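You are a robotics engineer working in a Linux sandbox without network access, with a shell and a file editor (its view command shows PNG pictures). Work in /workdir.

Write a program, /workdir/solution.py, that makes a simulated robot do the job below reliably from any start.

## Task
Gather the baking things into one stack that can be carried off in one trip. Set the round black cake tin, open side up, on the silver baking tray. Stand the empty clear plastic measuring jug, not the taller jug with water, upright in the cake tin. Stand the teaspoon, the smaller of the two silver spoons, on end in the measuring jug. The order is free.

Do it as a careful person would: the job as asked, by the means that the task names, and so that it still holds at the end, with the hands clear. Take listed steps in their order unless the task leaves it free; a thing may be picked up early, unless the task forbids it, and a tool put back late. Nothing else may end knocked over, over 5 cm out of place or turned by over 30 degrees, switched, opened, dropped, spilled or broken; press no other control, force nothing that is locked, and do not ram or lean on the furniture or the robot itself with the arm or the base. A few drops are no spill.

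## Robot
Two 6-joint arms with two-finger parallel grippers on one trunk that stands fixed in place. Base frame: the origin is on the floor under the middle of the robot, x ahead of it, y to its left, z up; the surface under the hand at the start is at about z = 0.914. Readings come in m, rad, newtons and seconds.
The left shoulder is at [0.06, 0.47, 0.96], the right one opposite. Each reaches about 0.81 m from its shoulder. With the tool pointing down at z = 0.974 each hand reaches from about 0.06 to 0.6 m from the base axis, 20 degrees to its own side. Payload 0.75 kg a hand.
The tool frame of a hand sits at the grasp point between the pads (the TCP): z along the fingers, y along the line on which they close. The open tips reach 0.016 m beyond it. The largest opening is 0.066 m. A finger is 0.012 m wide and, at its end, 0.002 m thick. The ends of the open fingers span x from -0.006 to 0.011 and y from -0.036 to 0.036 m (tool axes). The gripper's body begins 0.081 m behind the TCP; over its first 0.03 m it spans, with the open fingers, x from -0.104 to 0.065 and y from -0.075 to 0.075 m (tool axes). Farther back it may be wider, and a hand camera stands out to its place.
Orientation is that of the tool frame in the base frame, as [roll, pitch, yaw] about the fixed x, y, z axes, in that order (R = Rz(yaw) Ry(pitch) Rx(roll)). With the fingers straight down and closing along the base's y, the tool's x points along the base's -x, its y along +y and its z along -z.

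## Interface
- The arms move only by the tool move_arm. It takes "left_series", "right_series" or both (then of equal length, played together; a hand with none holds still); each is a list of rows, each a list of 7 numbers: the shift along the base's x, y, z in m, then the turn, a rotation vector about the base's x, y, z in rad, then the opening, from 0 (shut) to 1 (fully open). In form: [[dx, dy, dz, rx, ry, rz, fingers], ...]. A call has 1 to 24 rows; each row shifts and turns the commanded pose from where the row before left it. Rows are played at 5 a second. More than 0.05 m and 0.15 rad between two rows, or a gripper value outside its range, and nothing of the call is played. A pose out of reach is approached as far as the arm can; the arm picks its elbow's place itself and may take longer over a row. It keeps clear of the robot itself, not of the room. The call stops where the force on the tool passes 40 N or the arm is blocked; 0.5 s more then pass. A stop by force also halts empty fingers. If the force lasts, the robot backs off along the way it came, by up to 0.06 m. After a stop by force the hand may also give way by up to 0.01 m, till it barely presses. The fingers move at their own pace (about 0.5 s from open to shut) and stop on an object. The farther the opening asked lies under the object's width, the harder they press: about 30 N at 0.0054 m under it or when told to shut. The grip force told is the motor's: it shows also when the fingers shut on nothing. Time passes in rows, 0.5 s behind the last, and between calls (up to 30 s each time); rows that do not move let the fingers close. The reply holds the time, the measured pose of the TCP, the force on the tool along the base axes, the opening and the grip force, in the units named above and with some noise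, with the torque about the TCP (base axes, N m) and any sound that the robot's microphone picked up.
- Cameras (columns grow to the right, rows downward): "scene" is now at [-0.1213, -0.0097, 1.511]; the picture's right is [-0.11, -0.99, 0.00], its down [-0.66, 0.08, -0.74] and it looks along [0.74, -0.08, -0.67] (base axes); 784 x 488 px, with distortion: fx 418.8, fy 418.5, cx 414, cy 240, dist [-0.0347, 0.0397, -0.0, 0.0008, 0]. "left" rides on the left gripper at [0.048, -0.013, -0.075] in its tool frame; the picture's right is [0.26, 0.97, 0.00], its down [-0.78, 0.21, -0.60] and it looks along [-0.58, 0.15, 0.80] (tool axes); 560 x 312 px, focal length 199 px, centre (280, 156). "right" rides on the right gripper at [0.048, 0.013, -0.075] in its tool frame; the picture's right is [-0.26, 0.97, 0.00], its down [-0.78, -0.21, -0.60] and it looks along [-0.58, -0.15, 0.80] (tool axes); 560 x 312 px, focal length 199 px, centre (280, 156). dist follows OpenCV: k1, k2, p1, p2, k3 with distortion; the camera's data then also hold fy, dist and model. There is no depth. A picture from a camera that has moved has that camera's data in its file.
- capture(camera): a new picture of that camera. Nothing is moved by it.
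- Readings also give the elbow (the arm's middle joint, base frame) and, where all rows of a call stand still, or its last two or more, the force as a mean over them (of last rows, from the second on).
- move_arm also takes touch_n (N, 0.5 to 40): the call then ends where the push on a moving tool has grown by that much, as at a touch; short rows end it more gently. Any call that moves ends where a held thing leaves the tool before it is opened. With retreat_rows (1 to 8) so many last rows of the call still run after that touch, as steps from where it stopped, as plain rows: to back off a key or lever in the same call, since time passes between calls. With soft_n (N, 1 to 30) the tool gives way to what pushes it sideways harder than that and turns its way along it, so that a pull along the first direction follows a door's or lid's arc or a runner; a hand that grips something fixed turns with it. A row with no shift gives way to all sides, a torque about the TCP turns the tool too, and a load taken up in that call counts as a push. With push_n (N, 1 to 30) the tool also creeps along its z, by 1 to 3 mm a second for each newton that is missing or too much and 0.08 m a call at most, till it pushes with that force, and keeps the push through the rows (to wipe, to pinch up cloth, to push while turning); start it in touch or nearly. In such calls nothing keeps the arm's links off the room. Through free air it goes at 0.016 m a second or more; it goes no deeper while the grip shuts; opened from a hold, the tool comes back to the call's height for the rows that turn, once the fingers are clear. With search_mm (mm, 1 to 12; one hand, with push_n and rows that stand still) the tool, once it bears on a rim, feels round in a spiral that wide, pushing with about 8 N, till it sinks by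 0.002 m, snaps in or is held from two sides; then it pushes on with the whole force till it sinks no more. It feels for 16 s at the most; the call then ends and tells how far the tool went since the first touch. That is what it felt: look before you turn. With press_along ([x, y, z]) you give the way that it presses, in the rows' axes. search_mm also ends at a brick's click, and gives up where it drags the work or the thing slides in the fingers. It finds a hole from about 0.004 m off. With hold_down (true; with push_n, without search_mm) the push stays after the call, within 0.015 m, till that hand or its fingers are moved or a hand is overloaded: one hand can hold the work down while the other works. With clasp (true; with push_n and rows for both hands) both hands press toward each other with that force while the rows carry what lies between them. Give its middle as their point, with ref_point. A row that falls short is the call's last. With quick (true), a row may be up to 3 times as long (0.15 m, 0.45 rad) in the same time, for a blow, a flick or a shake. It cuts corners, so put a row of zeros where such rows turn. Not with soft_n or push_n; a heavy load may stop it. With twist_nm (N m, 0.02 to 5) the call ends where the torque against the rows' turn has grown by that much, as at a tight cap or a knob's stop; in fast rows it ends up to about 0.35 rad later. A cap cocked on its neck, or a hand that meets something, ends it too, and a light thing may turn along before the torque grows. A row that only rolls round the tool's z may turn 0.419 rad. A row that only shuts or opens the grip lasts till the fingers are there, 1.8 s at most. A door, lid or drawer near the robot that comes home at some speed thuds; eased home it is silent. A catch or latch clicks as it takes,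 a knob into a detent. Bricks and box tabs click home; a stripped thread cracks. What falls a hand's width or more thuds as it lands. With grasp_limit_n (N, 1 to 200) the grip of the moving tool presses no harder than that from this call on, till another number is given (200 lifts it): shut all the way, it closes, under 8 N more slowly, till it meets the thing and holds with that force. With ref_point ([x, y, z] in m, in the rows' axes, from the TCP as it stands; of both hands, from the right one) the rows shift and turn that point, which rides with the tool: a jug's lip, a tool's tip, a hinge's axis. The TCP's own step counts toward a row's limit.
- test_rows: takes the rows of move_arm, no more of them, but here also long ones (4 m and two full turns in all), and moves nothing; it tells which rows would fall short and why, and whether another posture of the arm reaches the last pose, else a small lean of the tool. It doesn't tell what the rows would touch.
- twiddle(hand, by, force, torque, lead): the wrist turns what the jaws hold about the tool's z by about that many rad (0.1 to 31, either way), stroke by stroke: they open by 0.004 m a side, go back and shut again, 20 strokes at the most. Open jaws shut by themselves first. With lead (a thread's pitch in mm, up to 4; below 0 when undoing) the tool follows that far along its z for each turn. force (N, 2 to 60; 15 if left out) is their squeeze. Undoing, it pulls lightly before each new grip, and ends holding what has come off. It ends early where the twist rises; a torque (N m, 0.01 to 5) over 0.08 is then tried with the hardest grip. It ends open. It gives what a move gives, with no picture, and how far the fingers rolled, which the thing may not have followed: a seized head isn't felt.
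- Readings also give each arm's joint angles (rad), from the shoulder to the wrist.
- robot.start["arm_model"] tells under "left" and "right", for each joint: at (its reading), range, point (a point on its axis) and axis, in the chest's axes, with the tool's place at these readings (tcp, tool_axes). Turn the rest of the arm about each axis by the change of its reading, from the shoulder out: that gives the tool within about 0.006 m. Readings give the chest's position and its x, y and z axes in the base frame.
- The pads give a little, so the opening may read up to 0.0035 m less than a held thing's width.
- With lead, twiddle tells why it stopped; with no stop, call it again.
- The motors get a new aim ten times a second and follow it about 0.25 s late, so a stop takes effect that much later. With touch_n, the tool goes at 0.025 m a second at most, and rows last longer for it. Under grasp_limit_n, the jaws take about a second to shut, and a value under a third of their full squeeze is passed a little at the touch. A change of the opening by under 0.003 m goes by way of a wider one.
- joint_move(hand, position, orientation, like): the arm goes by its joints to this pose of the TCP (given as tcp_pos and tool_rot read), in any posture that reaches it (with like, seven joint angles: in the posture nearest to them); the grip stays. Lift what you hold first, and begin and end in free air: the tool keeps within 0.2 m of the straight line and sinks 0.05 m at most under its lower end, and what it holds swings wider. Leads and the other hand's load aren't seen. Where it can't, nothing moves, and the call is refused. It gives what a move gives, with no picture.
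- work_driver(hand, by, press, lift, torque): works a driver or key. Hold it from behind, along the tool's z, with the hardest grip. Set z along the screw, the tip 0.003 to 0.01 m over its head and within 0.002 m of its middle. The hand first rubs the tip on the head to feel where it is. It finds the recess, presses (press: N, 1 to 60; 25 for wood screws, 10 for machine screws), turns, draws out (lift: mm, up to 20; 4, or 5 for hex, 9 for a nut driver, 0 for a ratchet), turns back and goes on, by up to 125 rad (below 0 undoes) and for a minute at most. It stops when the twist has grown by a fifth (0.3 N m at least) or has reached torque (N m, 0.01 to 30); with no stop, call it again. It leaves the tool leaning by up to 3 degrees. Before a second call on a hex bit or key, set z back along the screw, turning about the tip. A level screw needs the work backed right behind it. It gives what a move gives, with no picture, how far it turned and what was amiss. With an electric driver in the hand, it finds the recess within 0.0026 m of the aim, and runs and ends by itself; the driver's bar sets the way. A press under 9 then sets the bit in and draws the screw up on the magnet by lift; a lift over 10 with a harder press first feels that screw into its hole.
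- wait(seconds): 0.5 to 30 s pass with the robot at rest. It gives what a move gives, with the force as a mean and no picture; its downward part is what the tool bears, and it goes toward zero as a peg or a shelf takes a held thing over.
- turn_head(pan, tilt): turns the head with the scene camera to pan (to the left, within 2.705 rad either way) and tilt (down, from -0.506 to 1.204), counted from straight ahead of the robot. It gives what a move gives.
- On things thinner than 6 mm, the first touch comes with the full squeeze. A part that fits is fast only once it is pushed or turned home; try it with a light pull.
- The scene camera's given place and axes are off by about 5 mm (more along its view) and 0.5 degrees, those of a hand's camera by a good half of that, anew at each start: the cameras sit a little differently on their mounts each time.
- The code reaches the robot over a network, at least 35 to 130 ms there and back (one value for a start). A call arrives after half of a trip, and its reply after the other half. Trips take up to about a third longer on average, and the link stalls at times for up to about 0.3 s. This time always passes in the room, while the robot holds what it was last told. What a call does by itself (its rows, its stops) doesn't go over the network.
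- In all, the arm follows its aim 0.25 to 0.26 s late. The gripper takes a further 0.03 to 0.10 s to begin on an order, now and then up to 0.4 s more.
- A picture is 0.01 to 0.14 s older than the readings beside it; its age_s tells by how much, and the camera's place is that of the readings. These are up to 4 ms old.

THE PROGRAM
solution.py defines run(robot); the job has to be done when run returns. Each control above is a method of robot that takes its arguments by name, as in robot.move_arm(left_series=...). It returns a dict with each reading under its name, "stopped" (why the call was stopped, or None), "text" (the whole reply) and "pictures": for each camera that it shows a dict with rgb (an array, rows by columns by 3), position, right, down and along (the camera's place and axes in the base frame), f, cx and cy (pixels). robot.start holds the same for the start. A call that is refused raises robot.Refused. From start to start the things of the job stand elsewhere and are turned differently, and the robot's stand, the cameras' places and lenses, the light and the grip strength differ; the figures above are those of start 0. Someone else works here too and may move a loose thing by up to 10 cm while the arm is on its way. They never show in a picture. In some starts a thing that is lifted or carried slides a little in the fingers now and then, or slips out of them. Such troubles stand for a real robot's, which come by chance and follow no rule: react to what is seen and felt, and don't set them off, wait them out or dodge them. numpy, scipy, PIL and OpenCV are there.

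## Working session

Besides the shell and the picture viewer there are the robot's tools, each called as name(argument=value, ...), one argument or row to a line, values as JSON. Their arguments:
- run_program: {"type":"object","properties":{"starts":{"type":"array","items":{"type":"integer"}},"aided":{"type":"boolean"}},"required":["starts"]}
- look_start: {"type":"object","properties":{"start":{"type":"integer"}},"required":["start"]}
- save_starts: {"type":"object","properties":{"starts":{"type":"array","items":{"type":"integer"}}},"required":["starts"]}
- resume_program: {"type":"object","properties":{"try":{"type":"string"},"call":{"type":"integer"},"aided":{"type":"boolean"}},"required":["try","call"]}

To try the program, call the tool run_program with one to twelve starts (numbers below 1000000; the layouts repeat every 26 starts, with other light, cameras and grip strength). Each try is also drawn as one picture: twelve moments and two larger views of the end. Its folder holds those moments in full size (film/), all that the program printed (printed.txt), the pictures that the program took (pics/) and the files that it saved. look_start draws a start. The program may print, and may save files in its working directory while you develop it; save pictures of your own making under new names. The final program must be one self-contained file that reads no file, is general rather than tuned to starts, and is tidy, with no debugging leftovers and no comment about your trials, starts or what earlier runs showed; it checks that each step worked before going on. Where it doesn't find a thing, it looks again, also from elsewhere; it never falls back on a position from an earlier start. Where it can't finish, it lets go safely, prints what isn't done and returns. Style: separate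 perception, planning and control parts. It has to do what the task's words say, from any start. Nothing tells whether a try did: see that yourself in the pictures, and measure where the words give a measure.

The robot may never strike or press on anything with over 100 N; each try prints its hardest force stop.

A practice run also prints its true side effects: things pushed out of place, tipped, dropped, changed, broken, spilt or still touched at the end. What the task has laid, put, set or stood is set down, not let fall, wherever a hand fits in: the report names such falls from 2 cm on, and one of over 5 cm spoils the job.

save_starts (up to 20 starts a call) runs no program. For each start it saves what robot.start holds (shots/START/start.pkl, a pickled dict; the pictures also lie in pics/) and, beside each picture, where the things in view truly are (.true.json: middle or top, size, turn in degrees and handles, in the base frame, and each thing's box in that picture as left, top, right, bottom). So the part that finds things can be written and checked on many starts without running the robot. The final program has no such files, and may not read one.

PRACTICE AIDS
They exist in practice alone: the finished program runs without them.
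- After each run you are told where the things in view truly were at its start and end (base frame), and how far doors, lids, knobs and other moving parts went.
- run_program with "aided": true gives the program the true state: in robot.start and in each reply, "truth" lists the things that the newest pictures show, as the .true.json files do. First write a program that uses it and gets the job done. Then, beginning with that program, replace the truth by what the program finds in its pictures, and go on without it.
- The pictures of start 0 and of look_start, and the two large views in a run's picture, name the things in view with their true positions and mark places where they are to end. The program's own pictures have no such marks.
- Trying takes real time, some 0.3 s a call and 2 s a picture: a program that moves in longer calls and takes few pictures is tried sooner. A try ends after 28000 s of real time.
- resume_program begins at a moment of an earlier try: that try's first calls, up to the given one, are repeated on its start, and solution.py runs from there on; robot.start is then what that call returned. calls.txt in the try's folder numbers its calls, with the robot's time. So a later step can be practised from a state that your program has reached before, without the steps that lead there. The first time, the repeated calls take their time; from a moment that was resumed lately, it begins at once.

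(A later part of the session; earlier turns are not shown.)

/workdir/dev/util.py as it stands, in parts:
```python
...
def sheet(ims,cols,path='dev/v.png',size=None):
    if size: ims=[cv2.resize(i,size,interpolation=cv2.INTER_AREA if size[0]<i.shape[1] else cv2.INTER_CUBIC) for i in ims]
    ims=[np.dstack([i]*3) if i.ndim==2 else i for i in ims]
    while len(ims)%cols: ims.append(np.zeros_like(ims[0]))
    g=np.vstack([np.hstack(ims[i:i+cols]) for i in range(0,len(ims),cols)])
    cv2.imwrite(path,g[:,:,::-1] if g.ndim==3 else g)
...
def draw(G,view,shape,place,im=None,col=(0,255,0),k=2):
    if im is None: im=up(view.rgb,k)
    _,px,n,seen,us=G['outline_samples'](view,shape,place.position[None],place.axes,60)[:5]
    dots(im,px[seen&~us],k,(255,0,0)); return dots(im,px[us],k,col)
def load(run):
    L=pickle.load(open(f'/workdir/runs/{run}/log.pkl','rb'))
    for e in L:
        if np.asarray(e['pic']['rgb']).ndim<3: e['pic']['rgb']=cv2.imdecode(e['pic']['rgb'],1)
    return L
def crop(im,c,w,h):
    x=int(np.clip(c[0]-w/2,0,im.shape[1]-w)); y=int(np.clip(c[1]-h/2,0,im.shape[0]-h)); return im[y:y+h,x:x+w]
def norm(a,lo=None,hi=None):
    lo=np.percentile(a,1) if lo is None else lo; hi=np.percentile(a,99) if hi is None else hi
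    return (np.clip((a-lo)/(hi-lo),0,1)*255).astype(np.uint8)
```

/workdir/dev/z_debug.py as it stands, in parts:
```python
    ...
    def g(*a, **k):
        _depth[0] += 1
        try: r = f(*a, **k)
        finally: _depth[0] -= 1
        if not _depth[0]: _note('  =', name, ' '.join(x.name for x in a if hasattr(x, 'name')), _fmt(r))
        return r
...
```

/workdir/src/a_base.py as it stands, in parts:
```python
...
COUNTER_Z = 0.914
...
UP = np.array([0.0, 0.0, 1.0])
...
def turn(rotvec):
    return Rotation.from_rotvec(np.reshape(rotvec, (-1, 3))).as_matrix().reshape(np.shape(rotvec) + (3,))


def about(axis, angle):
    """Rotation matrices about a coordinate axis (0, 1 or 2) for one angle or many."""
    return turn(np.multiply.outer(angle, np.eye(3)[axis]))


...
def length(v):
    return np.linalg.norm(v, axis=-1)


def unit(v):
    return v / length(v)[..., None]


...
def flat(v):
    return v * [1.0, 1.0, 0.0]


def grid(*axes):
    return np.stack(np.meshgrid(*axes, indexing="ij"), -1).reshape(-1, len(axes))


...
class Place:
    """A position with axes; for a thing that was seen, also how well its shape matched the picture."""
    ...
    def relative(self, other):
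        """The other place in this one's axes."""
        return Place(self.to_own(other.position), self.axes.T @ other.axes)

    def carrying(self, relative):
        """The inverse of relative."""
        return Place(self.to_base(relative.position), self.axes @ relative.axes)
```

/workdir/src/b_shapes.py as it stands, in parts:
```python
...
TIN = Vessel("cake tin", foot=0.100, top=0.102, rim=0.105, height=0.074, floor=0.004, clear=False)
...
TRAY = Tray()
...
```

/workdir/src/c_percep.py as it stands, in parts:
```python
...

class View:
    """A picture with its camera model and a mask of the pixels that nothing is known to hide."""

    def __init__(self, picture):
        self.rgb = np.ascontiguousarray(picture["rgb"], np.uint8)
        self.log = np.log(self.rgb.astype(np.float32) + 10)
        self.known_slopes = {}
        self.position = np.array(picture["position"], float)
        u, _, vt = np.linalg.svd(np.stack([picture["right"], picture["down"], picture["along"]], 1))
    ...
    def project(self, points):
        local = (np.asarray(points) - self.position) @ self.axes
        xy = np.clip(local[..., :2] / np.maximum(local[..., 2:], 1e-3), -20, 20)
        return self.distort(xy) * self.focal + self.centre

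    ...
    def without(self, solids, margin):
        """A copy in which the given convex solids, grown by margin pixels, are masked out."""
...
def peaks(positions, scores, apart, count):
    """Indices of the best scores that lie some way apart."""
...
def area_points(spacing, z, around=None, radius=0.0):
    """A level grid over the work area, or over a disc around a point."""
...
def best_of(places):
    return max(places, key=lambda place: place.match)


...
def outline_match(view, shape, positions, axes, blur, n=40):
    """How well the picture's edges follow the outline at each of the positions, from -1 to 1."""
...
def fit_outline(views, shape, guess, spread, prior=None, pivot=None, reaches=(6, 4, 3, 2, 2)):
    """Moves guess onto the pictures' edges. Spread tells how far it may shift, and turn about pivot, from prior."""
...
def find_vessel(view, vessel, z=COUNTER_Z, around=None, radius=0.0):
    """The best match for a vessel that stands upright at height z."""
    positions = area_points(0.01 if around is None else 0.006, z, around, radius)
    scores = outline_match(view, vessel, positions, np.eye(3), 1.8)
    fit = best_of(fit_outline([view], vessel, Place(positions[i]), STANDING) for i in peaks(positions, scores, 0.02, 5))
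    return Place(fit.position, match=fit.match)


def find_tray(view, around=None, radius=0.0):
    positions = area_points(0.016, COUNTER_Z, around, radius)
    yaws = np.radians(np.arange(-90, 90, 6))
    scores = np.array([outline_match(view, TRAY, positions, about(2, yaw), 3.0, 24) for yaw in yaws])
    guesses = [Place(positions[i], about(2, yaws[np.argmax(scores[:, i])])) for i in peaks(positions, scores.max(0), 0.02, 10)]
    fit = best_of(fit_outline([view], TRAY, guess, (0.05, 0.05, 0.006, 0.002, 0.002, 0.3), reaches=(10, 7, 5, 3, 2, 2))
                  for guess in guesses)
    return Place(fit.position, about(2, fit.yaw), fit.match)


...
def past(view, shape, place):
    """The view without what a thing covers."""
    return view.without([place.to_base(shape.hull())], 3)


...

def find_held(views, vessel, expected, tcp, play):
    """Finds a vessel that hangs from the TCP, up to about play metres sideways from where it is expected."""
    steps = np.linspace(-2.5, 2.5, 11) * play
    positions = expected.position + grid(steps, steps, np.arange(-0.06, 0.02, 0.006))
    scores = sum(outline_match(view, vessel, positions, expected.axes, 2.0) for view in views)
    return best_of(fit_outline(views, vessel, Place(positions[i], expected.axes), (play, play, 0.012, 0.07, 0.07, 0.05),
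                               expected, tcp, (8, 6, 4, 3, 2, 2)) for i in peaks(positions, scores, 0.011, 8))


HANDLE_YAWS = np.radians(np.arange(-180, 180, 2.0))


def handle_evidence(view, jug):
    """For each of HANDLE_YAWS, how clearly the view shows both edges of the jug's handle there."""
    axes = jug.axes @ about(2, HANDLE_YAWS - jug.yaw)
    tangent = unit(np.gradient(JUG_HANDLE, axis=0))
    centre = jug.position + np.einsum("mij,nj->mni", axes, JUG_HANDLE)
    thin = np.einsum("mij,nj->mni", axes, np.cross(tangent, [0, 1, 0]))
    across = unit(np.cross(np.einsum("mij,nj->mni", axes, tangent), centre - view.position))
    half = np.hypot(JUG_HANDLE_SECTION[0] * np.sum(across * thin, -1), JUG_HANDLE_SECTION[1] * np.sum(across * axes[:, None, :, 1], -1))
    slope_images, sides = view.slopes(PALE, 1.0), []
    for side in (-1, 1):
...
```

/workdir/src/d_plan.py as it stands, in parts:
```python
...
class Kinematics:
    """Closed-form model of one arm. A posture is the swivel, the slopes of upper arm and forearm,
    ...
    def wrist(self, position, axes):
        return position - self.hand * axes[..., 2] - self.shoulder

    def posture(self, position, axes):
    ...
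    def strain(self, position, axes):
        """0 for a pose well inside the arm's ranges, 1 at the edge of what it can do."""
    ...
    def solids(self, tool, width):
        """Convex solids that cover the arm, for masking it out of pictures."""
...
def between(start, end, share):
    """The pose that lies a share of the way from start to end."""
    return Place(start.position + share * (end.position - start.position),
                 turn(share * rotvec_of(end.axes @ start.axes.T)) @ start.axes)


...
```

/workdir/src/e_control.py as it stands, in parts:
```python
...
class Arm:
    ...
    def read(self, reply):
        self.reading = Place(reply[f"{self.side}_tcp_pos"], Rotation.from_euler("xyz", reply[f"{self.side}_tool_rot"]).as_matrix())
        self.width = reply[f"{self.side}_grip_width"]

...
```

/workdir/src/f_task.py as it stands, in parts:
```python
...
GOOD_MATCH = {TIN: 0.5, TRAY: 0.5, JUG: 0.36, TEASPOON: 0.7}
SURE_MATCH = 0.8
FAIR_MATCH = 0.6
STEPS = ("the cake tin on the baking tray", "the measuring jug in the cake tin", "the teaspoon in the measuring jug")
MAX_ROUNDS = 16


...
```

View /workdir/runs/029_start244/film.png

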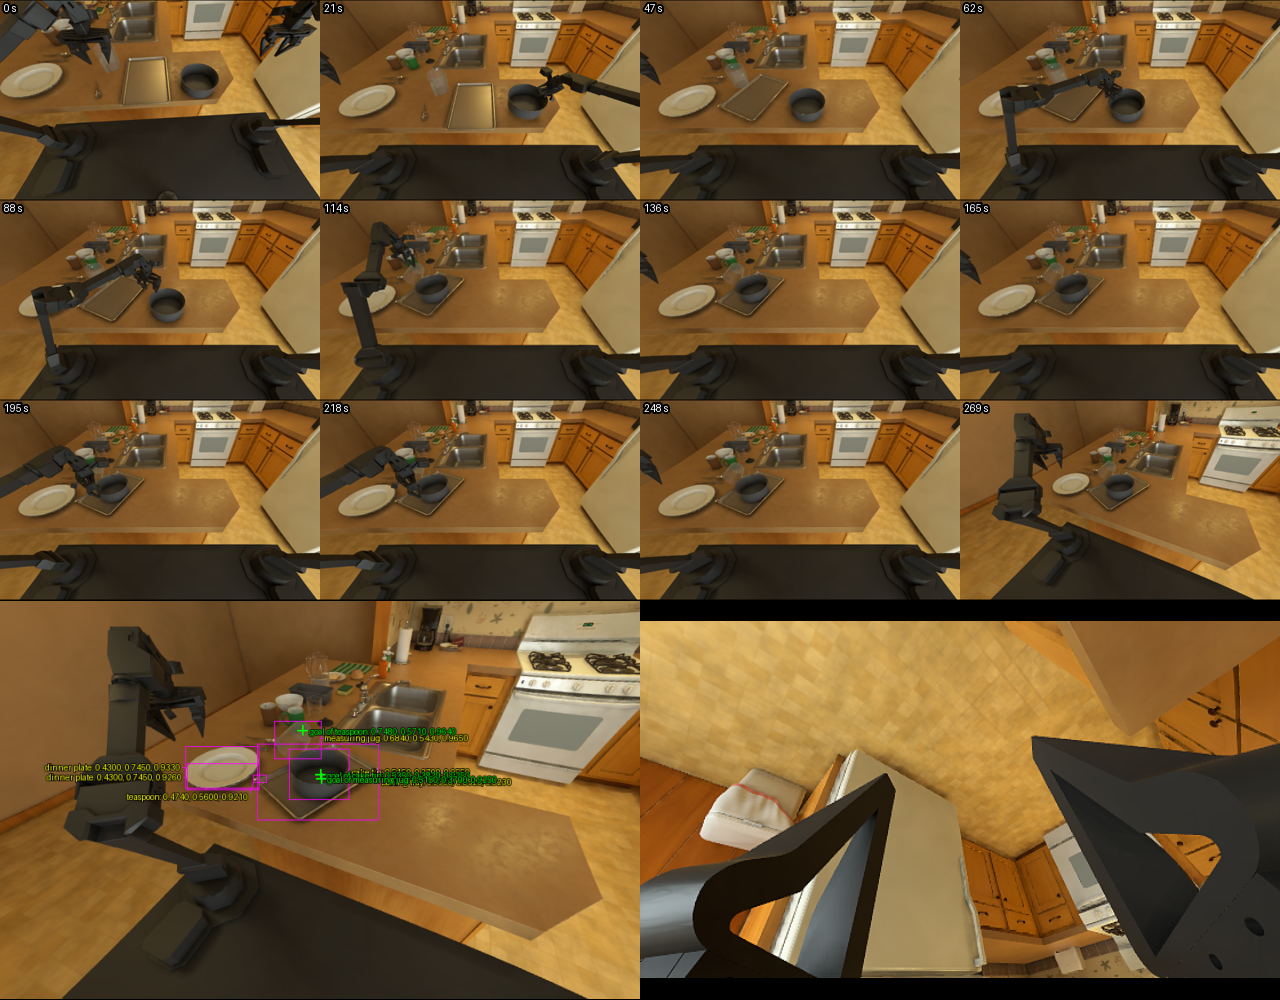

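```bash
cd /workdir && cat > dev/t26.py <<'E'
"""slides of vessels"""
from dev.util import *
from scipy.spatial.transform import Rotation
import os
n=0
for d in sorted(glob.glob('runs/0*')):
    if not os.path.exists(d+'/ev.pkl') or int(d[5:8])<int(sys.argv[1]): continue
    E=pickle.load(open(d+'/ev.pkl','rb')); cur=None
    for i,e in enumerate(E):
        T=e['truth']
        if not T or 'tin' not in T or 'jug' not in T: continue
        if 'pinch/set_opening' in e['tag']:
            k=min(('tin','jug'),key=lambda k:abs(np.linalg.norm(T[k][0][:2]-e['pos'][:2])-(.1 if k=='tin' else .06))+abs(e['pos'][2]-(.96 if k=='tin' else 1.04)))
            cur=(k,e['pos'][2]-T[k][0][2],[]); n+=1
        if cur:
            k=cur[0]
            if 'let_go' in e['tag']:
                if max(x[1] for x in cur[2])>22 or (k=='tin' and max(x[3] for x in cur[2])>4): print(d[5:],k,' '.join(f"{t}:{s:.0f}/t{ti}/w{w:.1f}" for t,s,ti,w in cur[2]))
                cur=None
            else:
                tag=[x for x in e['tag'].split('/') if x in('pinch','lift','transfer','set_down','put_back','sink')][-1]
                if e['w']<0.02: cur[2].append((tag[:3],(e['pos'][2]-T[k][0][2]-cur[1])*1e3,T[k][2],e['w']*1e3))
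print(n)
E
python3 -m dev.t26 5 | cut -c1-260
```

```text
Traceback (most recent call last):
  File "/workdir/dev/t26.py", line 21, in <module>
    tag=[x for x in e['tag'].split('/') if x in('pinch','lift','transfer','set_down','put_back','sink')][-1]
        ~~~~~~~~~~~~~~~~~~~~~~~~~~~~~~~~~~~~~~~~~~~~~~~~~~~~~~~~~~~~~~~~~~~~~~~~~~~~~~~~~~~~~~~~~~~~~~~~^^^^
IndexError: list index out of range
```

```bash
cd /workdir && python3 -m dev.pv 029_start244:0:0.41,0.097,0.92:1.6 029_start244:4:0.36,-0.2,0.95:2.2 029_start244:5:0.36,0.07,0.98:2.2 029_start244:6:0.36,0.1,0.98:2.2 029_start244:7:0.36,0.1,0.98:1.5 029_start244:12:0.36,0.01,0.98:2.2
```

```text
(no output)
```

View /workdir/dev/v.png

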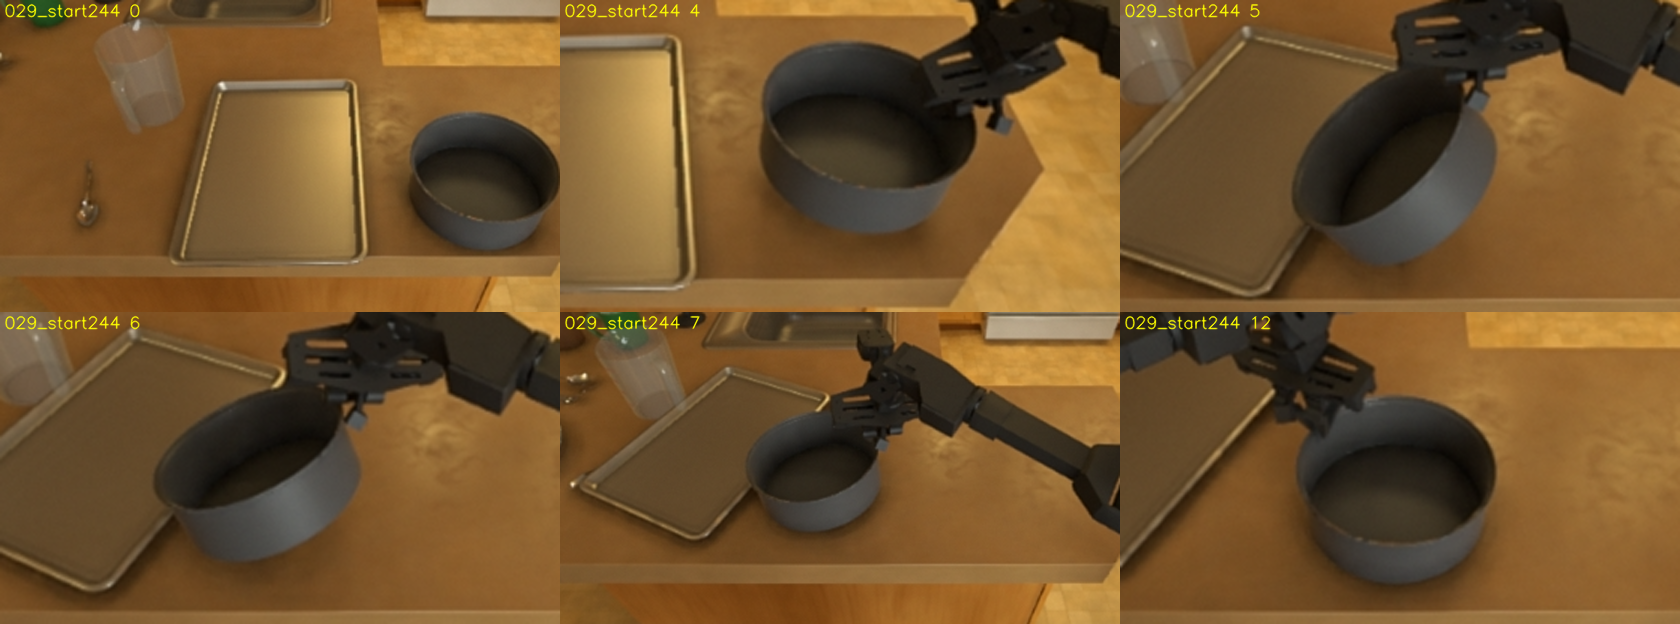

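```bash
cd /workdir && sed -i "s/tag=\[x for x in e\['tag'\].split('\/') if x in(\(.*\))\]\[-1\]/tag=(['oth']+[x for x in e['tag'].split('\/') if x in(\1)])[-1]/" dev/t26.py && python3 -m dev.t26 5 | cut -c1-300; python3 -m dev.rep 029 | cut -c1-250 | grep -v "^029" | head -30
```

```text
011_start12 tin pin:0/t0/w4.6 lif:0/t3/w4.1 lif:-0/t1/w4.1 tra:6/t3/w4.2 set:2/t2/w4.1 set:-1/t2/w4.4
014_start24 tin pin:0/t0/w2.5 lif:9/t6/w3.5 lif:8/t5/w3.5 tra:10/t3/w4.1 set:9/t2/w4.1 set:8/t1/w4.0
014_start7 tin pin:0/t0/w3.7 lif:8/t5/w4.4 lif:8/t5/w4.3 tra:2/t4/w4.3 set:-1/t1/w4.4 set:-1/t2/w4.4 set:-1/t3/w4.4 set:-2/t4/w4.3
014_start9 tin pin:0/t0/w4.0 lif:2/t3/w4.3 lif:2/t1/w4.3 tra:8/t4/w4.9 set:3/t3/w4.9 set:-0/t1/w3.8
015_start11 tin pin:0/t1/w4.4 lif:1/t2/w4.1 lif:1/t1/w4.1 tra:-3/t5/w4.2 set:1/t1/w4.2 set:2/t1/w4.2 sin:-0/t1/w4.4 sin:-1/t1/w4.4
015_start15 jug pin:0/t2/w7.7 lif:-0/t1/w7.7 tra:118/t0/w0.0
015_start8 tin pin:0/t0/w4.7 lif:4/t2/w4.6 lif:3/t2/w4.6 tra:-5/t8/w4.6 set:3/t1/w4.6 set:3/t3/w4.7 sin:3/t3/w4.7 sin:1/t1/w4.2 sin:1/t0/w4.2
017_start17 tin pin:0/t0/w2.7 lif:25/t0/w6.2 lif:35/t5/w5.1 put:38/t7/w4.9 put:34/t4/w4.8 sin:30/t2/w4.8 sin:29/t2/w4.9 sin:28/t1/w4.9 sin:26/t0/w5.0 sin:26/t0/w5.0
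017_start17 tin pin:0/t0/w4.0 lif:6/t4/w4.3 lif:6/t4/w4.3 tra:-4/t4/w4.5 set:2/t2/w4.5 set:3/t3/w4.5 sin:-0/t3/w4.4 sin:-1/t1/w4.3 sin:0/t1/w4.3
018_start23 tin pin:0/t0/w3.9 lif:5/t4/w4.1 lif:5/t4/w4.1 tra:5/t2/w4.1 set:4/t3/w4.1 set:2/t1/w4.0 sin:1/t0/w4.0 sin:1/t0/w4.0
018_start25 tin pin:0/t0/w4.5 lif:4/t2/w4.2 lif:3/t1/w4.2 tra:-6/t4/w4.2 set:-2/t1/w4.2 set:-1/t2/w4.2 sin:-3/t1/w3.7 sin:-3/t0/w3.7
018_start27 tin pin:0/t0/w4.0 lif:3/t3/w3.9 lif:3/t3/w4.0 tra:-8/t9/w4.2 set:0/t1/w4.2 set:2/t2/w4.2 sin:-0/t0/w4.0 sin:-0/t0/w4.1
018_start29 tin pin:0/t1/w4.2 lif:1/t3/w4.2 lif:52/t0/w0.0
018_start29 tin pin:0/t0/w3.9 lif:4/t3/w4.2 lif:5/t3/w4.2 tra:6/t3/w4.2 set:4/t3/w4.2 set:5/t4/w4.2 sin:5/t4/w4.2 sin:3/t0/w3.8 sin:3/t0/w3.8
018_start48 tin pin:0/t0/w2.9 lif:9/t6/w3.2 lif:40/t0/w8.5 put:46/t4/w5.0 sin:40/t0/w6.0 sin:40/t0/w5.7
019_start31 tin pin:0/t1/w4.2 lif:1/t2/w4.0 lif:0/t1/w4.0 tra:-6/t7/w4.1 set:-1/t1/w4.1 set:2/t4/w4.1 sin:-1/t3/w4.0 sin:-1/t2/w4.0 sin:-1/t1/w3.8 sin:-1/t0/w3.8
019_start48 tin pin:0/t0/w2.7 lif:11/t7/w3.3 lif:10/t6/w3.3 tra:66/t7/w4.9 set:57/t0/w4.7 sin:57/t0/w4.7 sin:57/t0/w4.7
020_start38 tin pin:0/t0/w5.2 lif:0/t3/w4.7 lif:0/t1/w4.7 tra:-5/t10/w4.7 set:1/t1/w4.7 set:-0/t4/w4.7 sin:-3/t4/w4.6 sin:-4/t2/w4.3 sin:-3/t2/w4.3
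020_start60 tin pin:0/t0/w4.5 lif:4/t2/w4.5 lif:4/t3/w4.5 tra:-12/t14/w4.5 set:1/t1/w4.5 set:4/t4/w4.5 sin:2/t4/w4.5 sin:1/t0/w4.1 sin:1/t0/w4.1
020_start65 jug pin:0/t2/w7.2 lif:0/t1/w7.1 tra:137/t0/w0.3
021_start66 tin pin:0/t0/w4.3 lif:5/t3/w4.1 lif:6/t3/w4.1 tra:-2/t5/w4.1 set:-1/t1/w4.1 set:-1/t1/w4.1 sin:-2/t0/w4.1 sin:-2/t0/w4.1
022_start73 tin pin:0/t0/w3.9 lif:30/t0/w10.0 lif:36/t4/w6.6 put:36/t5/w6.3 sin:29/t1/w6.6 sin:28/t0/w6.6 sin:28/t0/w6.6
022_start81 tin pin:0/t2/w4.4 lif:1/t3/w4.4 lif:-0/t1/w4.4 tra:111/t3/w0.3
022_start81 tin pin:0/t0/w3.7 lif:5/t3/w4.2 lif:4/t3/w4.2 tra:2/t8/w3.8 set:5/t1/w3.8 set:7/t1/w3.8 sin:5/t0/w3.5 sin:5/t0/w3.5
023_start79 tin pin:0/t0/w5.3 lif:2/t3/w5.1 lif:3/t2/w5.1 tra:-7/t13/w5.7 set:1/t1/w5.8 set:1/t1/w5.8 sin:-1/t1/w5.7 sin:-0/t0/w5.6
023_start80 tin pin:0/t2/w3.0 lif:31/t0/w6.3 lif:38/t4/w5.3 put:39/t5/w4.6 sin:35/t3/w4.6 sin:34/t2/w4.9 sin:32/t1/w4.9 sin:31/t0/w5.0 sin:31/t0/w5.0
023_start80 tin pin:0/t0/w3.2 lif:27/t0/w5.1 lif:35/t5/w4.2 put:31/t3/w4.2 put:30/t2/w4.2 sin:27/t1/w4.2 sin:27/t1/w4.2
023_start80 tin pin:0/t0/w4.0 lif:4/t3/w4.0 lif:4/t3/w4.0 tra:-5/t8/w4.1 set:1/t1/w4.1 set:-0/t2/w4.1 sin:-1/t2/w4.1 sin:-2/t1/w4.1 sin:-2/t1/w4.1
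024_start86 tin pin:0/t0/w5.5 lif:-1/t2/w5.4 lif:-1/t1/w5.4 tra:-9/t11/w5.5 set:-0/t1/w5.4 set:3/t4/w5.4 sin:1/t4/w5.4 sin:1/t0/w4.9 sin:1/t0/w4.9
024_start88 tin pin:0/t1/w4.2 lif:1/t3/w4.2 lif:-1/t1/w4.2 tra:-5/t10/w3.3 set:5/t1/w3.3 set:4/t1/w3.3 sin:5/t1/w3.3 sin:5/t1/w3.3
027_start210 tin pin:0/t1/w4.6 lif:-1/t3/w4.5 lif:-1/t1/w4.5 tra:-6/t7/w4.5 set:0/t0/w4.5 set:1/t1/w4.5 sin:-1/t1/w4.3 sin:-1/t1/w4.3
027_start219 tin pin:0/t0/w4.1 lif:-1/t2/w4.0 lif:-0/t1/w4.0 tra:-6/t10/w4.1 set:2/t2/w4.2 set:3/t4/w4.2 sin:2/t3/w4.0 sin:1/t1/w4.0 sin:3/t1/w4.0
028_start228 tin pin:0/t0/w4.4 lif:5/t4/w4.4 lif:4/t3/w4.4 tra:1/t3/w4.5 set:1/t0/w4.5 set:2/t2/w4.5 sin:1/t0/w4.5 sin:1/t0/w4.4
028_start231 tin pin:0/t1/w2.8 lif:29/t0/w4.9 lif:36/t5/w4.5 put:35/t5/w4.2 sin:33/t4/w4.1 sin:32/t2/w4.2 sin:30/t1/w4.2 sin:28/t0/w4.3 sin:28/t0/w4.3
028_start235 tin pin:0/t0/w4.8 lif:8/t5/w4.5 lif:7/t4/w4.5 tra:-14/t12/w4.7 set:-1/t1/w4.9 set:1/t1/w4.9 sin:-1/t1/w4.7 sin:-1/t1/w4.7
029_start237 tin pin:0/t0/w4.5 lif:2/t3/w4.5 lif:1/t1/w4.5 tra:1/t6/w4.8 set:4/t0/w4.4 set:4/t2/w4.4 sin:2/t1/w4.2 sin:2/t1/w4.2
029_start239 tin pin:0/t0/w4.2 lif:1/t2/w4.1 lif:1/t0/w4.1 tra:-16/t13/w4.1 set:-2/t1/w4.1 set:-2/t1/w4.1 sin:-2/t1/w4.1 sin:-3/t1/w4.1 sin:-3/t1/w4.1
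029_start242 tin pin:0/t1/w4.2 lif:0/t2/w4.4 lif:1/t1/w4.4 tra:-12/t12/w4.4 set:1/t1/w4.4 set:2/t1/w4.4 sin:2/t1/w4.4 sin:1/t0/w4.4 sin:1/t0/w4.4
029_start244 tin pin:0/t1/w3.0 lif:1/t3/w3.0 lif:-1/t1/w3.0 tra:78/t31/w5.3 set:54/t21/w5.9 set:41/t4/w7.1 set:34/t0/w6.5 set:34/t0/w6.5 sin:34/t0/w6.5 sin:34/t0/w6.5
029_start244 tin pin:0/t0/w2.8 lif:29/t3/w5.8 put:34/t5/w6.6 sin:25/t1/w5.6 sin:24/t0/w5.6 sin:24/t0/w5.6
029_start246 tin pin:0/t0/w4.7 lif:1/t3/w4.6 lif:0/t1/w4.6 tra:-3/t8/w4.6 set:1/t3/w4.7 set:2/t5/w4.7 sin:1/t4/w4.6 sin:-0/t4/w4.6
244
    hand .90 .71 .93 .91 .91 .74 ; held .97 .93 .96 .84 .70 .75 .68 ; spoon_evidence  1.000
    hand .90 .90 .92 .91 .89 ; held .97 .93 .95 .91 .77 .84 ; spoon_evidence  1.000
    hand .95 .76 .88 .86 .86 .88 .90 .88 .77 .91 ; held .97 .96 .91 .87 .68 .72 .53 ; the teaspoon is not under the fingers; the teaspoon is not in the fingers; stopped in row 2 (left hand): the force on the tool passed its limit a; spoon_evidence  1
    hand .95 .87 .86 .90 .91 .92 .89 .88 .86 ; held .97 .94 .96 .90 .77 .82 .76 ; the measuring jug has been moved; the teaspoon is not in the fingers; the teaspoon is not in the fingers; the teaspoon is not in the fingers; spoon_evidence  1.000
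    hand .89 .74 .94 .91 .85 ; held .97 .94 .81 .88 .76 .82 ; spoon_evidence  1.000
    hand .89 .81 .75 .91 .88 .85 ; held .96 .93 .89 .87 .82 .77 .72 ; the measuring jug has been moved; spoon_evidence  1.000
    hand .92 .80 .88 .89 .90 .89 ; held .97 .85 .93 .93 .78 .82 ; the measuring jug has been moved; spoon_evidence  1.000
    hand .93 .93 .88 .87 .89 .88 .85 ; held .97 .95 .89 .93 .78 .80 ; the cake tin has been moved; the teaspoon is not in the fingers; spoon_evidence  1.000
    hand .95 .86 .84 .43 .43 .43 .43 .44 .45 ; held .97 .46 .52 .94 .97 .98 .93 .79 ; the cake tin slid in the fingers; no arm can take the measuring jug to its place; no arm can take the measuring jug to its place; no arm can take the measuring jug 
    hand .91 .90 .91 .88 .74 ; held .97 .95 .94 .93 .73 .72 ; spoon_evidence  1.000
    hand .90 .93 .84 .90 .91 .92 .90 ; held .97 .87 .82 .86 .79 .83 .81 ; the cake tin has been moved; spoon_evidence  0.975
    hand .90 .75 .92 .89 .90 ; held .97 .97 .93 .80 .73 .62 ; spoon_evidence  1.000
```

```bash
cd /workdir && grep -n "find_teaspoon\|SETBACK\|force on\|spoon\[\|plan_\|PIC" runs/029_start238/out.txt | awk -F: '$1>70' | cut -c1-210 | head -90
```

```text
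75:44 PIC 16 scene transfer/set_down/scene jug[443,67,1012 y21 t5 f931]
77:45 PIC 17 right sight/hand_view/look jug[444,67,1012 y21 t5 f931] jb[425,65,945]
89:54 PIC 18 scene next_step/survey/scene 
94:  = find_teaspoon  <359,328,914 y-41 t0 m0.90>
95:  = plan_spoon_grip  <-55,0,16 y0 t146 m0.00>
97:56 PIC 19 left sight/hand_view/look 
101:59 PIC 20 left take_spoon/hand_view/look 
102:  = find_teaspoon  <368,324,914 y-41 t0 m0.83>
103:60 110.9 l travel/move 325,361,983 off -2,4,4 Fz 5.5 w 37.6  spoon[425,310,921 y-41 t12 f911]
104:61 112.2 l settle/move 327,361,962 off -2,6,5 Fz 8.2 w 37.6  spoon[425,309,921 y-41 t13 f911]
105:62 PIC 21 left close_look/hand_view/look 
106:  = find_teaspoon_handle  <349,303,914 y-48 t0 m0.00>
107:SETBACK the teaspoon is not under the fingers
109:64 PIC 22 scene next_step/survey/scene 
114:  = find_teaspoon  <420,311,914 y-38 t0 m0.80>
116:  = plan_spoon_grip  <-55,0,16 y0 t146 m0.00>
118:66 PIC 23 left sight/hand_view/look 
122:69 PIC 24 left take_spoon/hand_view/look 
123:  = find_teaspoon  <430,304,914 y-35 t0 m0.87>
126:72 PIC 25 left close_look/hand_view/look 
127:  = find_teaspoon_handle  <427,312,914 y-34 t0 m0.86>
131:76 PIC 26 left close_look/hand_view/look 
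132:  = find_teaspoon_handle  <425,315,914 y-35 t0 m0.92>
135:79 153.8 l shut_on_surface/press_down 384,343,936 off 1,4,-4 Fz 6.2 w 8.8  spoon[425,309,921 y-40 t13 f911]
136:80 155.6 l shut_on_surface/press_down 384,342,936 off 1,4,-4 Fz 4.5 w 7.0  spoon[425,307,921 y-41 t13 f911]
137:81 157.2 l rise/move 378,344,962 off -5,5,-22 Fz -10.9 w 6.9  spoon[419,311,947 y-40 t15 f934]
138:82 158.4 l rise/move 384,343,980 off -5,5,-23 Fz -9.4 w 6.9  spoon[425,311,966 y-40 t14 f954]
139:  = plan_bare_spot  457,353,914
140:  = plan_insertion  <435,55,1226 y132 t128 m0.00> <443,47,1050 y132 t134 m0.00> 1.708
141:  = plan_turning_up  <467,350,1078 y164 t134 m0.00> <467,350,1228 y164 t134 m0.00>
142:83 162.5 l travel/move 414,344,1105 off 0,0,0 Fz 6.8 w 0.0 row 16 (left hand): the held thing left the tool spoon[453,342,921 y175 t18 f910]
143:SETBACK the teaspoon is not in the fingers
147:87 PIC 27 scene next_step/survey/scene 
152:  = find_teaspoon  <453,343,914 y172 t0 m0.81>
153:  = plan_spoon_grip  <-54,-1,17 y6 t151 m0.00>
155:89 PIC 28 left sight/hand_view/look 
158:91 PIC 29 left take_spoon/hand_view/look 
159:  = find_teaspoon  <460,335,914 y176 t0 m0.86>
160:92 187.1 l travel/move 523,328,980 off 0,0,0 Fz -0.8 w 38.0 row 4 (left hand): the force on the tool passed its limit at 40 N (the readings are from after the stop) 
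161:93 188.6 l travel/move 528,328,985 off 0,0,0 Fz -3.7 w 38.0 row 2 (left hand): the force on the tool passed its limit at 40 N (the readings are from after the stop) 
162:SETBACK stopped in row 2 (left hand): the force on the tool passed its limit at 40 N (the readings are from after the stop); the commanded pose is now the measured one
163:94 189.3 l travel/move 534,326,990 off 0,0,0 Fz 3.7 w 66.1 row 1 (left hand): the force on the tool passed its limit at 40 N (the readings are from after the stop) 
165:96 PIC 30 scene next_step/survey/scene 
170:  = find_teaspoon  <453,342,914 y172 t0 m0.80>
171:  = plan_spoon_grip  <-52,0,17 y3 t157 m0.00>
172:  = plan_cramped_grip  <-25,0,19 y-0 t180 m0.00>
174:98 PIC 31 left sight/hand_view/look 
181:104 217.9 l shut_on_surface/press_down 478,328,930 off -1,3,-10 Fz 7.7 w 16.2  spoon[452,336,921 y168 t18 f910]
182:105 218.9 l shut_on_surface/press_down 478,330,931 off -1,4,-10 Fz 12.0 w 12.6  spoon[453,337,921 y169 t18 f910]
183:106 219.8 l shut_on_surface/press_down 479,331,931 off -1,6,-10 Fz 12.4 w 9.7  spoon[453,339,921 y171 t18 f910]
184:107 221.4 l shut_on_surface/press_down 479,331,931 off -1,6,-10 Fz 12.8 w 6.2  spoon[453,339,921 y172 t15 f910]
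185:108 223.0 l rise/move 475,328,952 off -4,3,-33 Fz -6.2 w 6.2  spoon[449,336,944 y172 t15 f931]
186:109 224.4 l rise/move 479,328,973 off -4,0,-36 Fz -9.8 w 6.2  spoon[454,336,963 y172 t15 f953]
187:  = plan_bare_spot  487,351,914
188:  = plan_laying  <487,351,914 y0 t0 m0.00>
189:110 229.8 l settle/move 464,332,973 off -2,1,-17 Fz -1.5 w 6.2  spoon[489,341,960 y11 t22 f935]
190:111 230.8 l settle/move 464,332,973 off -1,1,-16 Fz 0.5 w 6.2  spoon[489,337,960 y1 t22 f935]
191:112 232.0 l settle/move 462,331,941 off 0,2,-27 Fz 1.5 w 6.2  spoon[487,335,929 y0 t20 f907]
192:113 233.0 l settle/move 460,330,951 off -1,2,-29 Fz 0.4 w 6.2  spoon[485,334,939 y0 t20 f918]
193:114 235.2 l sink/press_down 459,330,939 off -2,2,-42 Fz 4.0 w 6.2  spoon[485,334,927 y0 t19 f907]
194:115 236.5 l sink/press_down 459,330,934 off -2,1,-47 Fz 4.6 w 6.2  spoon[485,334,924 y0 t19 f908]
195:116 237.9 l sink/press_down 460,330,931 off -1,1,-50 Fz 13.7 w 6.1  spoon[486,334,922 y0 t19 f909]
197:118 240.2 l let_go/set_opening 460,334,931 off -1,5,-49 Fz 8.9 w 28.9  spoon[485,334,921 y0 t18 f910]
202:123 PIC 32 scene next_step/survey/scene 
207:  = find_teaspoon  <482,335,914 y-1 t0 m0.89>
208:  = plan_spoon_grip  <-55,0,16 y0 t146 m0.00>
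210:125 PIC 33 left sight/hand_view/look 
213:127 PIC 34 left take_spoon/hand_view/look 
214:  = find_teaspoon  <488,324,914 y0 t0 m0.86>
217:130 PIC 35 left close_look/hand_view/look 
218:  = find_teaspoon_handle  <480,321,914 y-2 t0 m0.88>
222:134 PIC 36 left close_look/hand_view/look 
223:  = find_teaspoon_handle  <478,324,914 y-2 t0 m0.92>
225:136 279.6 l shut_on_surface/press_down 426,321,935 off -2,-1,-56 Fz 8.5 w 12.6  spoon[486,333,921 y1 t18 f910]
226:137 280.5 l shut_on_surface/press_down 426,321,934 off -2,-2,-56 Fz 11.8 w 9.4  spoon[486,332,921 y2 t18 f910]
227:138 282.1 l shut_on_surface/press_down 427,321,935 off -1,-2,-56 Fz 14.1 w 1.0  spoon[484,331,924 y6 t95 f903]
228:139 283.9 l shut_on_surface/press_down 428,324,935 off 0,1,-56 Fz 16.4 w 15.9  spoon[483,344,921 y14 t5 f913]
229:140 284.9 l shut_on_surface/press_down 428,322,935 off 0,0,-56 Fz 5.2 w 12.5  spoon[483,344,921 y14 t0 f914]
230:141 285.9 l shut_on_surface/press_down 427,321,934 off 0,-1,-56 Fz 10.6 w 9.0  spoon[485,331,921 y1 t18 f910]
231:142 287.4 l shut_on_surface/press_down 427,321,935 off 0,-2,-56 Fz 5.2 w 1.5  spoon[482,331,927 y6 t95 f903]
232:143 289.0 l rise/move 422,324,959 off -6,1,-77 Fz -10.4 w 1.5  spoon[475,333,948 y6 t96 f928]
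233:144 290.2 l rise/move 429,320,979 off -4,0,-78 Fz -9.5 w 1.5  spoon[479,332,945 y9 t99 f908]
234:  = plan_bare_spot  427,355,914
235:  = plan_insertion  <429,62,1228 y132 t131 m0.00> <441,49,1052 y132 t139 m0.00> 1.530
236:  = plan_turning_up  <449,348,1078 y163 t139 m0.00> <449,348,1228 y163 t139 m0.00>
237:145 296.0 l travel/move 434,344,1126 off -5,0,-66 Fz -9.3 w 1.0  spoon[458,354,1067 y48 t78 f998]
238:146 297.6 l travel/move 450,340,1098 off -5,0,-65 Fz -9.3 w 1.0  spoon[463,340,1038 y-113 t97 f968]
239:147 PIC 37 scene insert_spoon/check_unmoved/scene 
241:148 PIC 38 scene insert_spoon/check_hang/scene 
243:  = plan_insertion  <422,70,1229 y132 t132 m0.00> <444,45,1054 y132 t147 m0.00> 0.302
```

```bash
cd /workdir && cat dev/t18.py | head -20; cat > dev/t27.py <<'E'
"""tray finder on all first surveys"""
from dev.util import *
import re,os
for d in sorted(glob.glob('runs/0*')):
    if not os.path.exists(d+'/out.txt') or int(d[5:8])<17: continue
    t=open(d+'/out.txt').read()
    m=re.search(r"'tray': \('(.*?)', (.*?)\)",t); f=re.search(r'find_tray  <(.*?) y(.*?) t0 m(.*?)>',t); a=re.search(r"'tin': \('(.*?)'",t); b=re.findall(r'find_vessel cake tin <(.*?) ',t)
    if not(m and f): continue
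    e=np.array(eval(f[1]))-eval(m[1])+[0,0,9]; et=np.array(eval(b[1]))-eval(a[1])
    if float(f[3])<.9 or np.abs(e-et)[:2].max()>9: print(d,e,et[:2],f[3],[x for x in re.findall(r'find_tray  <.*? m(.*?)>',t)][1:5])
E
python3 -m dev.t27
```

```text
from dev.util import *
G=source(); globals().update(G)
import re
def hv(e):
    pos,ax,se,te,w=e['arms'][e['cam']]; rd=Place(pos,ax); tool=Place(pos-se,ax@te.T)
    v=View(e['pic']); c=tool.carrying(rd.relative(Place(v.position,v.axes))); v.position,v.axes=c.position,c.axes
    return v.without([tool.to_base(finger_corners(s,w)) for s in(-1,1)],8),tool
if __name__=='__main__':
    L=load(sys.argv[1]); ims=[]; x,y,yaw=eval(sys.argv[3]); exp=Place([x,y,.914],about(2,np.radians(yaw))); B=[]
    for i in eval(sys.argv[2]):
        v,tool=hv(L[i]); S=Silhouettes(v,exp.position,0.06,least_share=.35); f=find_teaspoon_handle(v,exp); print(S.scale,f.position,f.match,v.position)
        p,w,_=TEASPOON.pattern(.002,.0005); p=p[np.abs(w-.5)<.45]
        im=up(v.rgb,2); dots(im,v.project(exp.to_base(p)),2,(0,0,255)); dots(im,v.project(f.to_base(p)),2,(0,255,0))
        ims.append(im[:400,300:860]); B.append(up(norm(S.image*(.4+.6*S.usable),0,1),2)[:400,300:860])
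    sheet(ims+B,len(ims))
runs/029_start244 [-31  21  13] [-16   9] 0.71 ['0.91', '0.93', '0.98', '0.97']
```

```bash
cd /workdir && sed -n 153,166p runs/029_start238/out.txt | cut -c1-150; sed -n 90,96p runs/029_start238/calls.txt | cut -c1-300; python3 - <<'E'
from dev.t18 import *
E=pickle.load(open('runs/029_start238/ev.pkl','rb'))
st=pickle.load(open(sorted(glob.glob('shots/*/start.pkl'))[0],'rb')); kin=Kinematics(st,'left')
for e in E:
    if 89<=e['n']<=95:
        R=Rotation.from_euler('xyz',e['rot']).as_matrix(); print(e['n'],e['pos'],e['F'],kin.posture(e['pos'],R).round(2),length(kin.wrist(e['pos'],R)).round(3),kin.upper+kin.fore,kin.strain(e['pos'],R).round(2),R[:,2].round(2))
L=load('029_start244'); v=View(L[0]['pic']); tin=find_vessel(v,TIN); w=past(v,TIN,tin)
t=find_tray(w); g=Place([.402,.103,.914],about(2,.02)); f=fit_outline([w],TRAY,g,(0.05, 0.05, 0.006, 0.002, 0.002, 0.3),reaches=(3,2,2)); f2=fit_outline([w],TRAY,g,(0.05, 0.05, 0.006, 0.002, 0.002, 0.3),reaches=(10,7,5,3,2,2))
print(t.position,t.match,f.position,f.match,f2.position,f2.match)
im=draw(G,w,TRAY,t,k=3); im=draw(G,w,TRAY,f,im,(0,0,255),k=3); sheet([crop(im,v.project(g.position)*3,700,600)],1)
E
```

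```text
  = plan_spoon_grip  <-54,-1,17 y6 t151 m0.00>
88 180.1 l travel/move 321,208,1137 off 0,2,5 Fz 7.6 w 38.0  
89 PIC 28 left sight/hand_view/look 
  = find_from_hand cake tin <457,52,940 y-0 t4 m0.88>
90 183.2 l travel/move 461,339,1011 off -2,0,-2 Fz -6.7 w 38.0  
91 PIC 29 left take_spoon/hand_view/look 
  = find_teaspoon  <460,335,914 y176 t0 m0.86>
92 187.1 l travel/move 523,328,980 off 0,0,0 Fz -0.8 w 38.0 row 4 (left hand): the force on the tool passed its limit at 40 N (the readings are from a
93 188.6 l travel/move 528,328,985 off 0,0,0 Fz -3.7 w 38.0 row 2 (left hand): the force on the tool passed its limit at 40 N (the readings are from a
SETBACK stopped in row 2 (left hand): the force on the tool passed its limit at 40 N (the readings are from after the stop); the commanded pose is now
94 189.3 l travel/move 534,326,990 off 0,0,0 Fz 3.7 w 66.1 row 1 (left hand): the force on the tool passed its limit at 40 N (the readings are from af
95 192.5 l travel/move 246,595,1225 off 4,1,15 Fz 14.1 w 66.1  
96 PIC 30 scene next_step/survey/scene 
  = find_vessel cake tin <447,70,914 y0 t0 m0.76>
90 183.2 s move_arm
91 183.3 s capture
92 187.1 s move_arm
93 188.6 s move_arm
94 189.3 s move_arm
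95 192.5 s move_arm
96 192.6 s capture
90 [0.461  0.3393 1.0107] [-21.1, 6.1, -6.7] [-0.29  0.94 -0.02 -0.05  1.85 -0.15] 0.538 0.6058660892570962 0.04 [-0.3   0.04 -0.95]
92 [0.5232 0.3284 0.9804] [18.3, -4.3, -0.8] [-0.24  0.56  0.14 -0.15  2.08 -0.31] 0.592 0.6058660892570962 1.09 [-0.38 -0.04 -0.92]
93 [0.5281 0.3276 0.9853] [-0.9, 0.4, -3.7] [-0.24  0.57  0.16 -0.14  2.07 -0.32] 0.594 0.6058660892570962 1.11 [-0.35 -0.04 -0.94]
94 [0.5342 0.3256 0.9898] [18.1, -4.4, 3.7] [-0.24  0.56  0.19 -0.14  2.06 -0.32] 0.596 0.6058660892570962 1.15 [-0.32 -0.05 -0.95]
95 [0.2463 0.5951 1.2248] [7.3, 3.9, 14.1] [ 0.6   1.77  0.57 -0.02  1.98  0.01] 0.501 0.6058660892570962 0.36 [ 0.14  0.08 -0.99]
[0.37889053 0.11780456 0.92675254] 0.7066053992517616 [0.40456499 0.10202231 0.90989951] 0.9718794126841594 [0.38731109 0.10161554 0.91011451] 0.5306353730351253
```

View /workdir/dev/v.png

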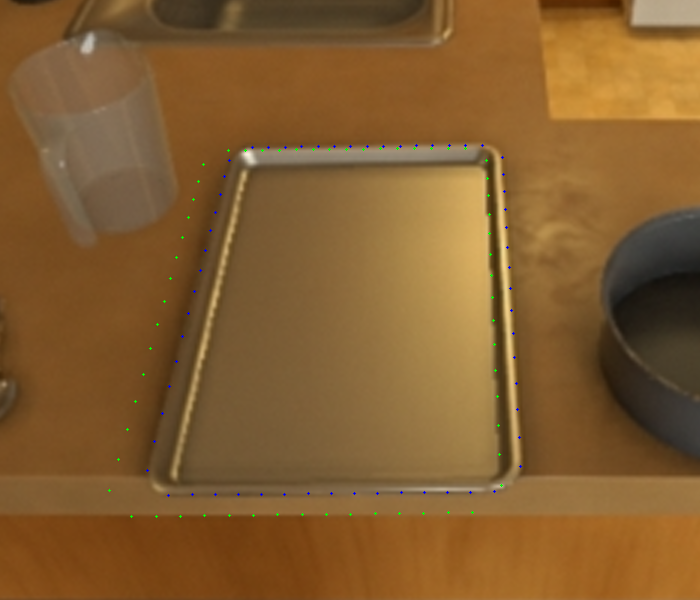

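```bash
cd /workdir && python3 - <<'E'
from dev.ed import *
between('c_percep.py','''    fit = best_of(fit_outline([view], TRAY, guess, (0.05''','''    return Place(fit.position, about(2, fit.yaw), fit.match)''','''    spread = (0.05, 0.05, 0.006, 0.002, 0.002, 0.3)
    rough = best_of(fit_outline([view], TRAY, guess, spread, reaches=(10, 7, 5, 3, 2, 2)) for guess in guesses)
    positions = area_points(0.003, COUNTER_Z, rough.position, 0.04)  # a stronger edge nearby may have drawn it off
    scores = outline_match(view, TRAY, positions, rough.axes, 1.2)
    fit = best_of([rough] + [fit_outline([view], TRAY, Place(positions[i], rough.axes), spread, reaches=(3, 2, 2))
                             for i in peaks(positions, scores, 0.008, 4)])
''')
between('c_percep.py','def find_held(','HANDLE_YAWS = ','''def find_held(views, vessel, expected, tcp, play):
    """Finds a vessel that hangs from the TCP, up to about play metres sideways from where it is expected.
    It may have slid down, and then swung on its rim."""
    steps = np.linspace(-2.5, 2.5, 11) * play
    hinge = np.cross(UP, unit(flat(expected.position - tcp)))

    def swung(angle):
        swing = turn(angle * hinge)
        prior = Place(tcp + swing @ (expected.position - tcp), swing @ expected.axes)
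        positions = prior.position + grid(steps, steps, np.arange(-0.06, 0.02, 0.006)) @ swing.T
        scores = sum(outline_match(view, vessel, positions, prior.axes, 2.0) for view in views)
        return best_of(fit_outline(views, vessel, Place(positions[i], prior.axes), (play, play, 0.012, 0.07, 0.07, 0.05),
                                   prior, tcp, (8, 6, 4, 3, 2, 2)) for i in peaks(positions, scores, 0.011, 8))

    held = swung(0.0)
    if held.match > SURE_MATCH or vessel.clear:
        return held
    return best_of([held] + [swung(angle) for angle in np.arange(0.15, 0.8, 0.15)])


''')
sub('f_task.py','SURE_MATCH = 0.8\nFAIR_MATCH = 0.6\n','')
sub('c_percep.py','class View:','SURE_MATCH = 0.8\nFAIR_MATCH = 0.6\n\n\nclass View:')
E
cat > dev/t28.py <<'E'
from dev.t18 import *
import time
L=load('029_start244'); v=View(L[0]['pic']); tin=find_vessel(v,TIN); t=find_tray(past(v,TIN,tin)); print(t.position,t.match)
st=pickle.load(open(sorted(glob.glob('shots/*/start.pkl'))[0],'rb')); kin=Kinematics(st,'right')
def tool(e):
    pos,ax,se,te,w=e['arms']['right']; return Place(pos-se,ax@te.T),w
def sv(e):
    v=View(e['pic']); v.position[2]-=.013; return v.without(kin.solids(*tool(e)),5)
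h=Place([.347,-.206,.951],about(2,-.12)); rel=tool(L[4])[0].relative(h); ims=[]
for i in (5,6,7):
    T=tool(L[i])[0]; v=sv(L[i]); t0=time.time(); h=find_held([v],TIN,T.carrying(rel),T.position,.01); print(i,h.position,np.degrees(h.tilt),h.match,L[i]['truth']['tin'],time.time()-t0)
    ims.append(crop(draw(G,v,TIN,h,k=3),v.project(h.position)*3,500,450))
sheet(ims,3)
E
OMP_NUM_THREADS=1 python3 -m dev.t28
```

```text
[0.40479848 0.10207342 0.90969263] 0.9720645433261222
5 [0.34408666 0.05565285 0.94719307] 31.440191309043303 0.9437470517281871 (array([0.349, 0.07 , 0.995]), -158.0, 31, 0.89) 0.9381980895996094
6 [0.36148635 0.11112207 0.92953154] 19.73997160664375 0.9531078543896505 (array([0.368, 0.118, 0.982]), -155.0, 21, 0.896) 1.273571491241455
7 [0.37700485 0.13913935 0.9101285 ] 3.5781860927555886 0.9513086056031689 (array([0.389, 0.138, 0.958]), -162.0, 4, 0.91) 0.2528855800628662
```

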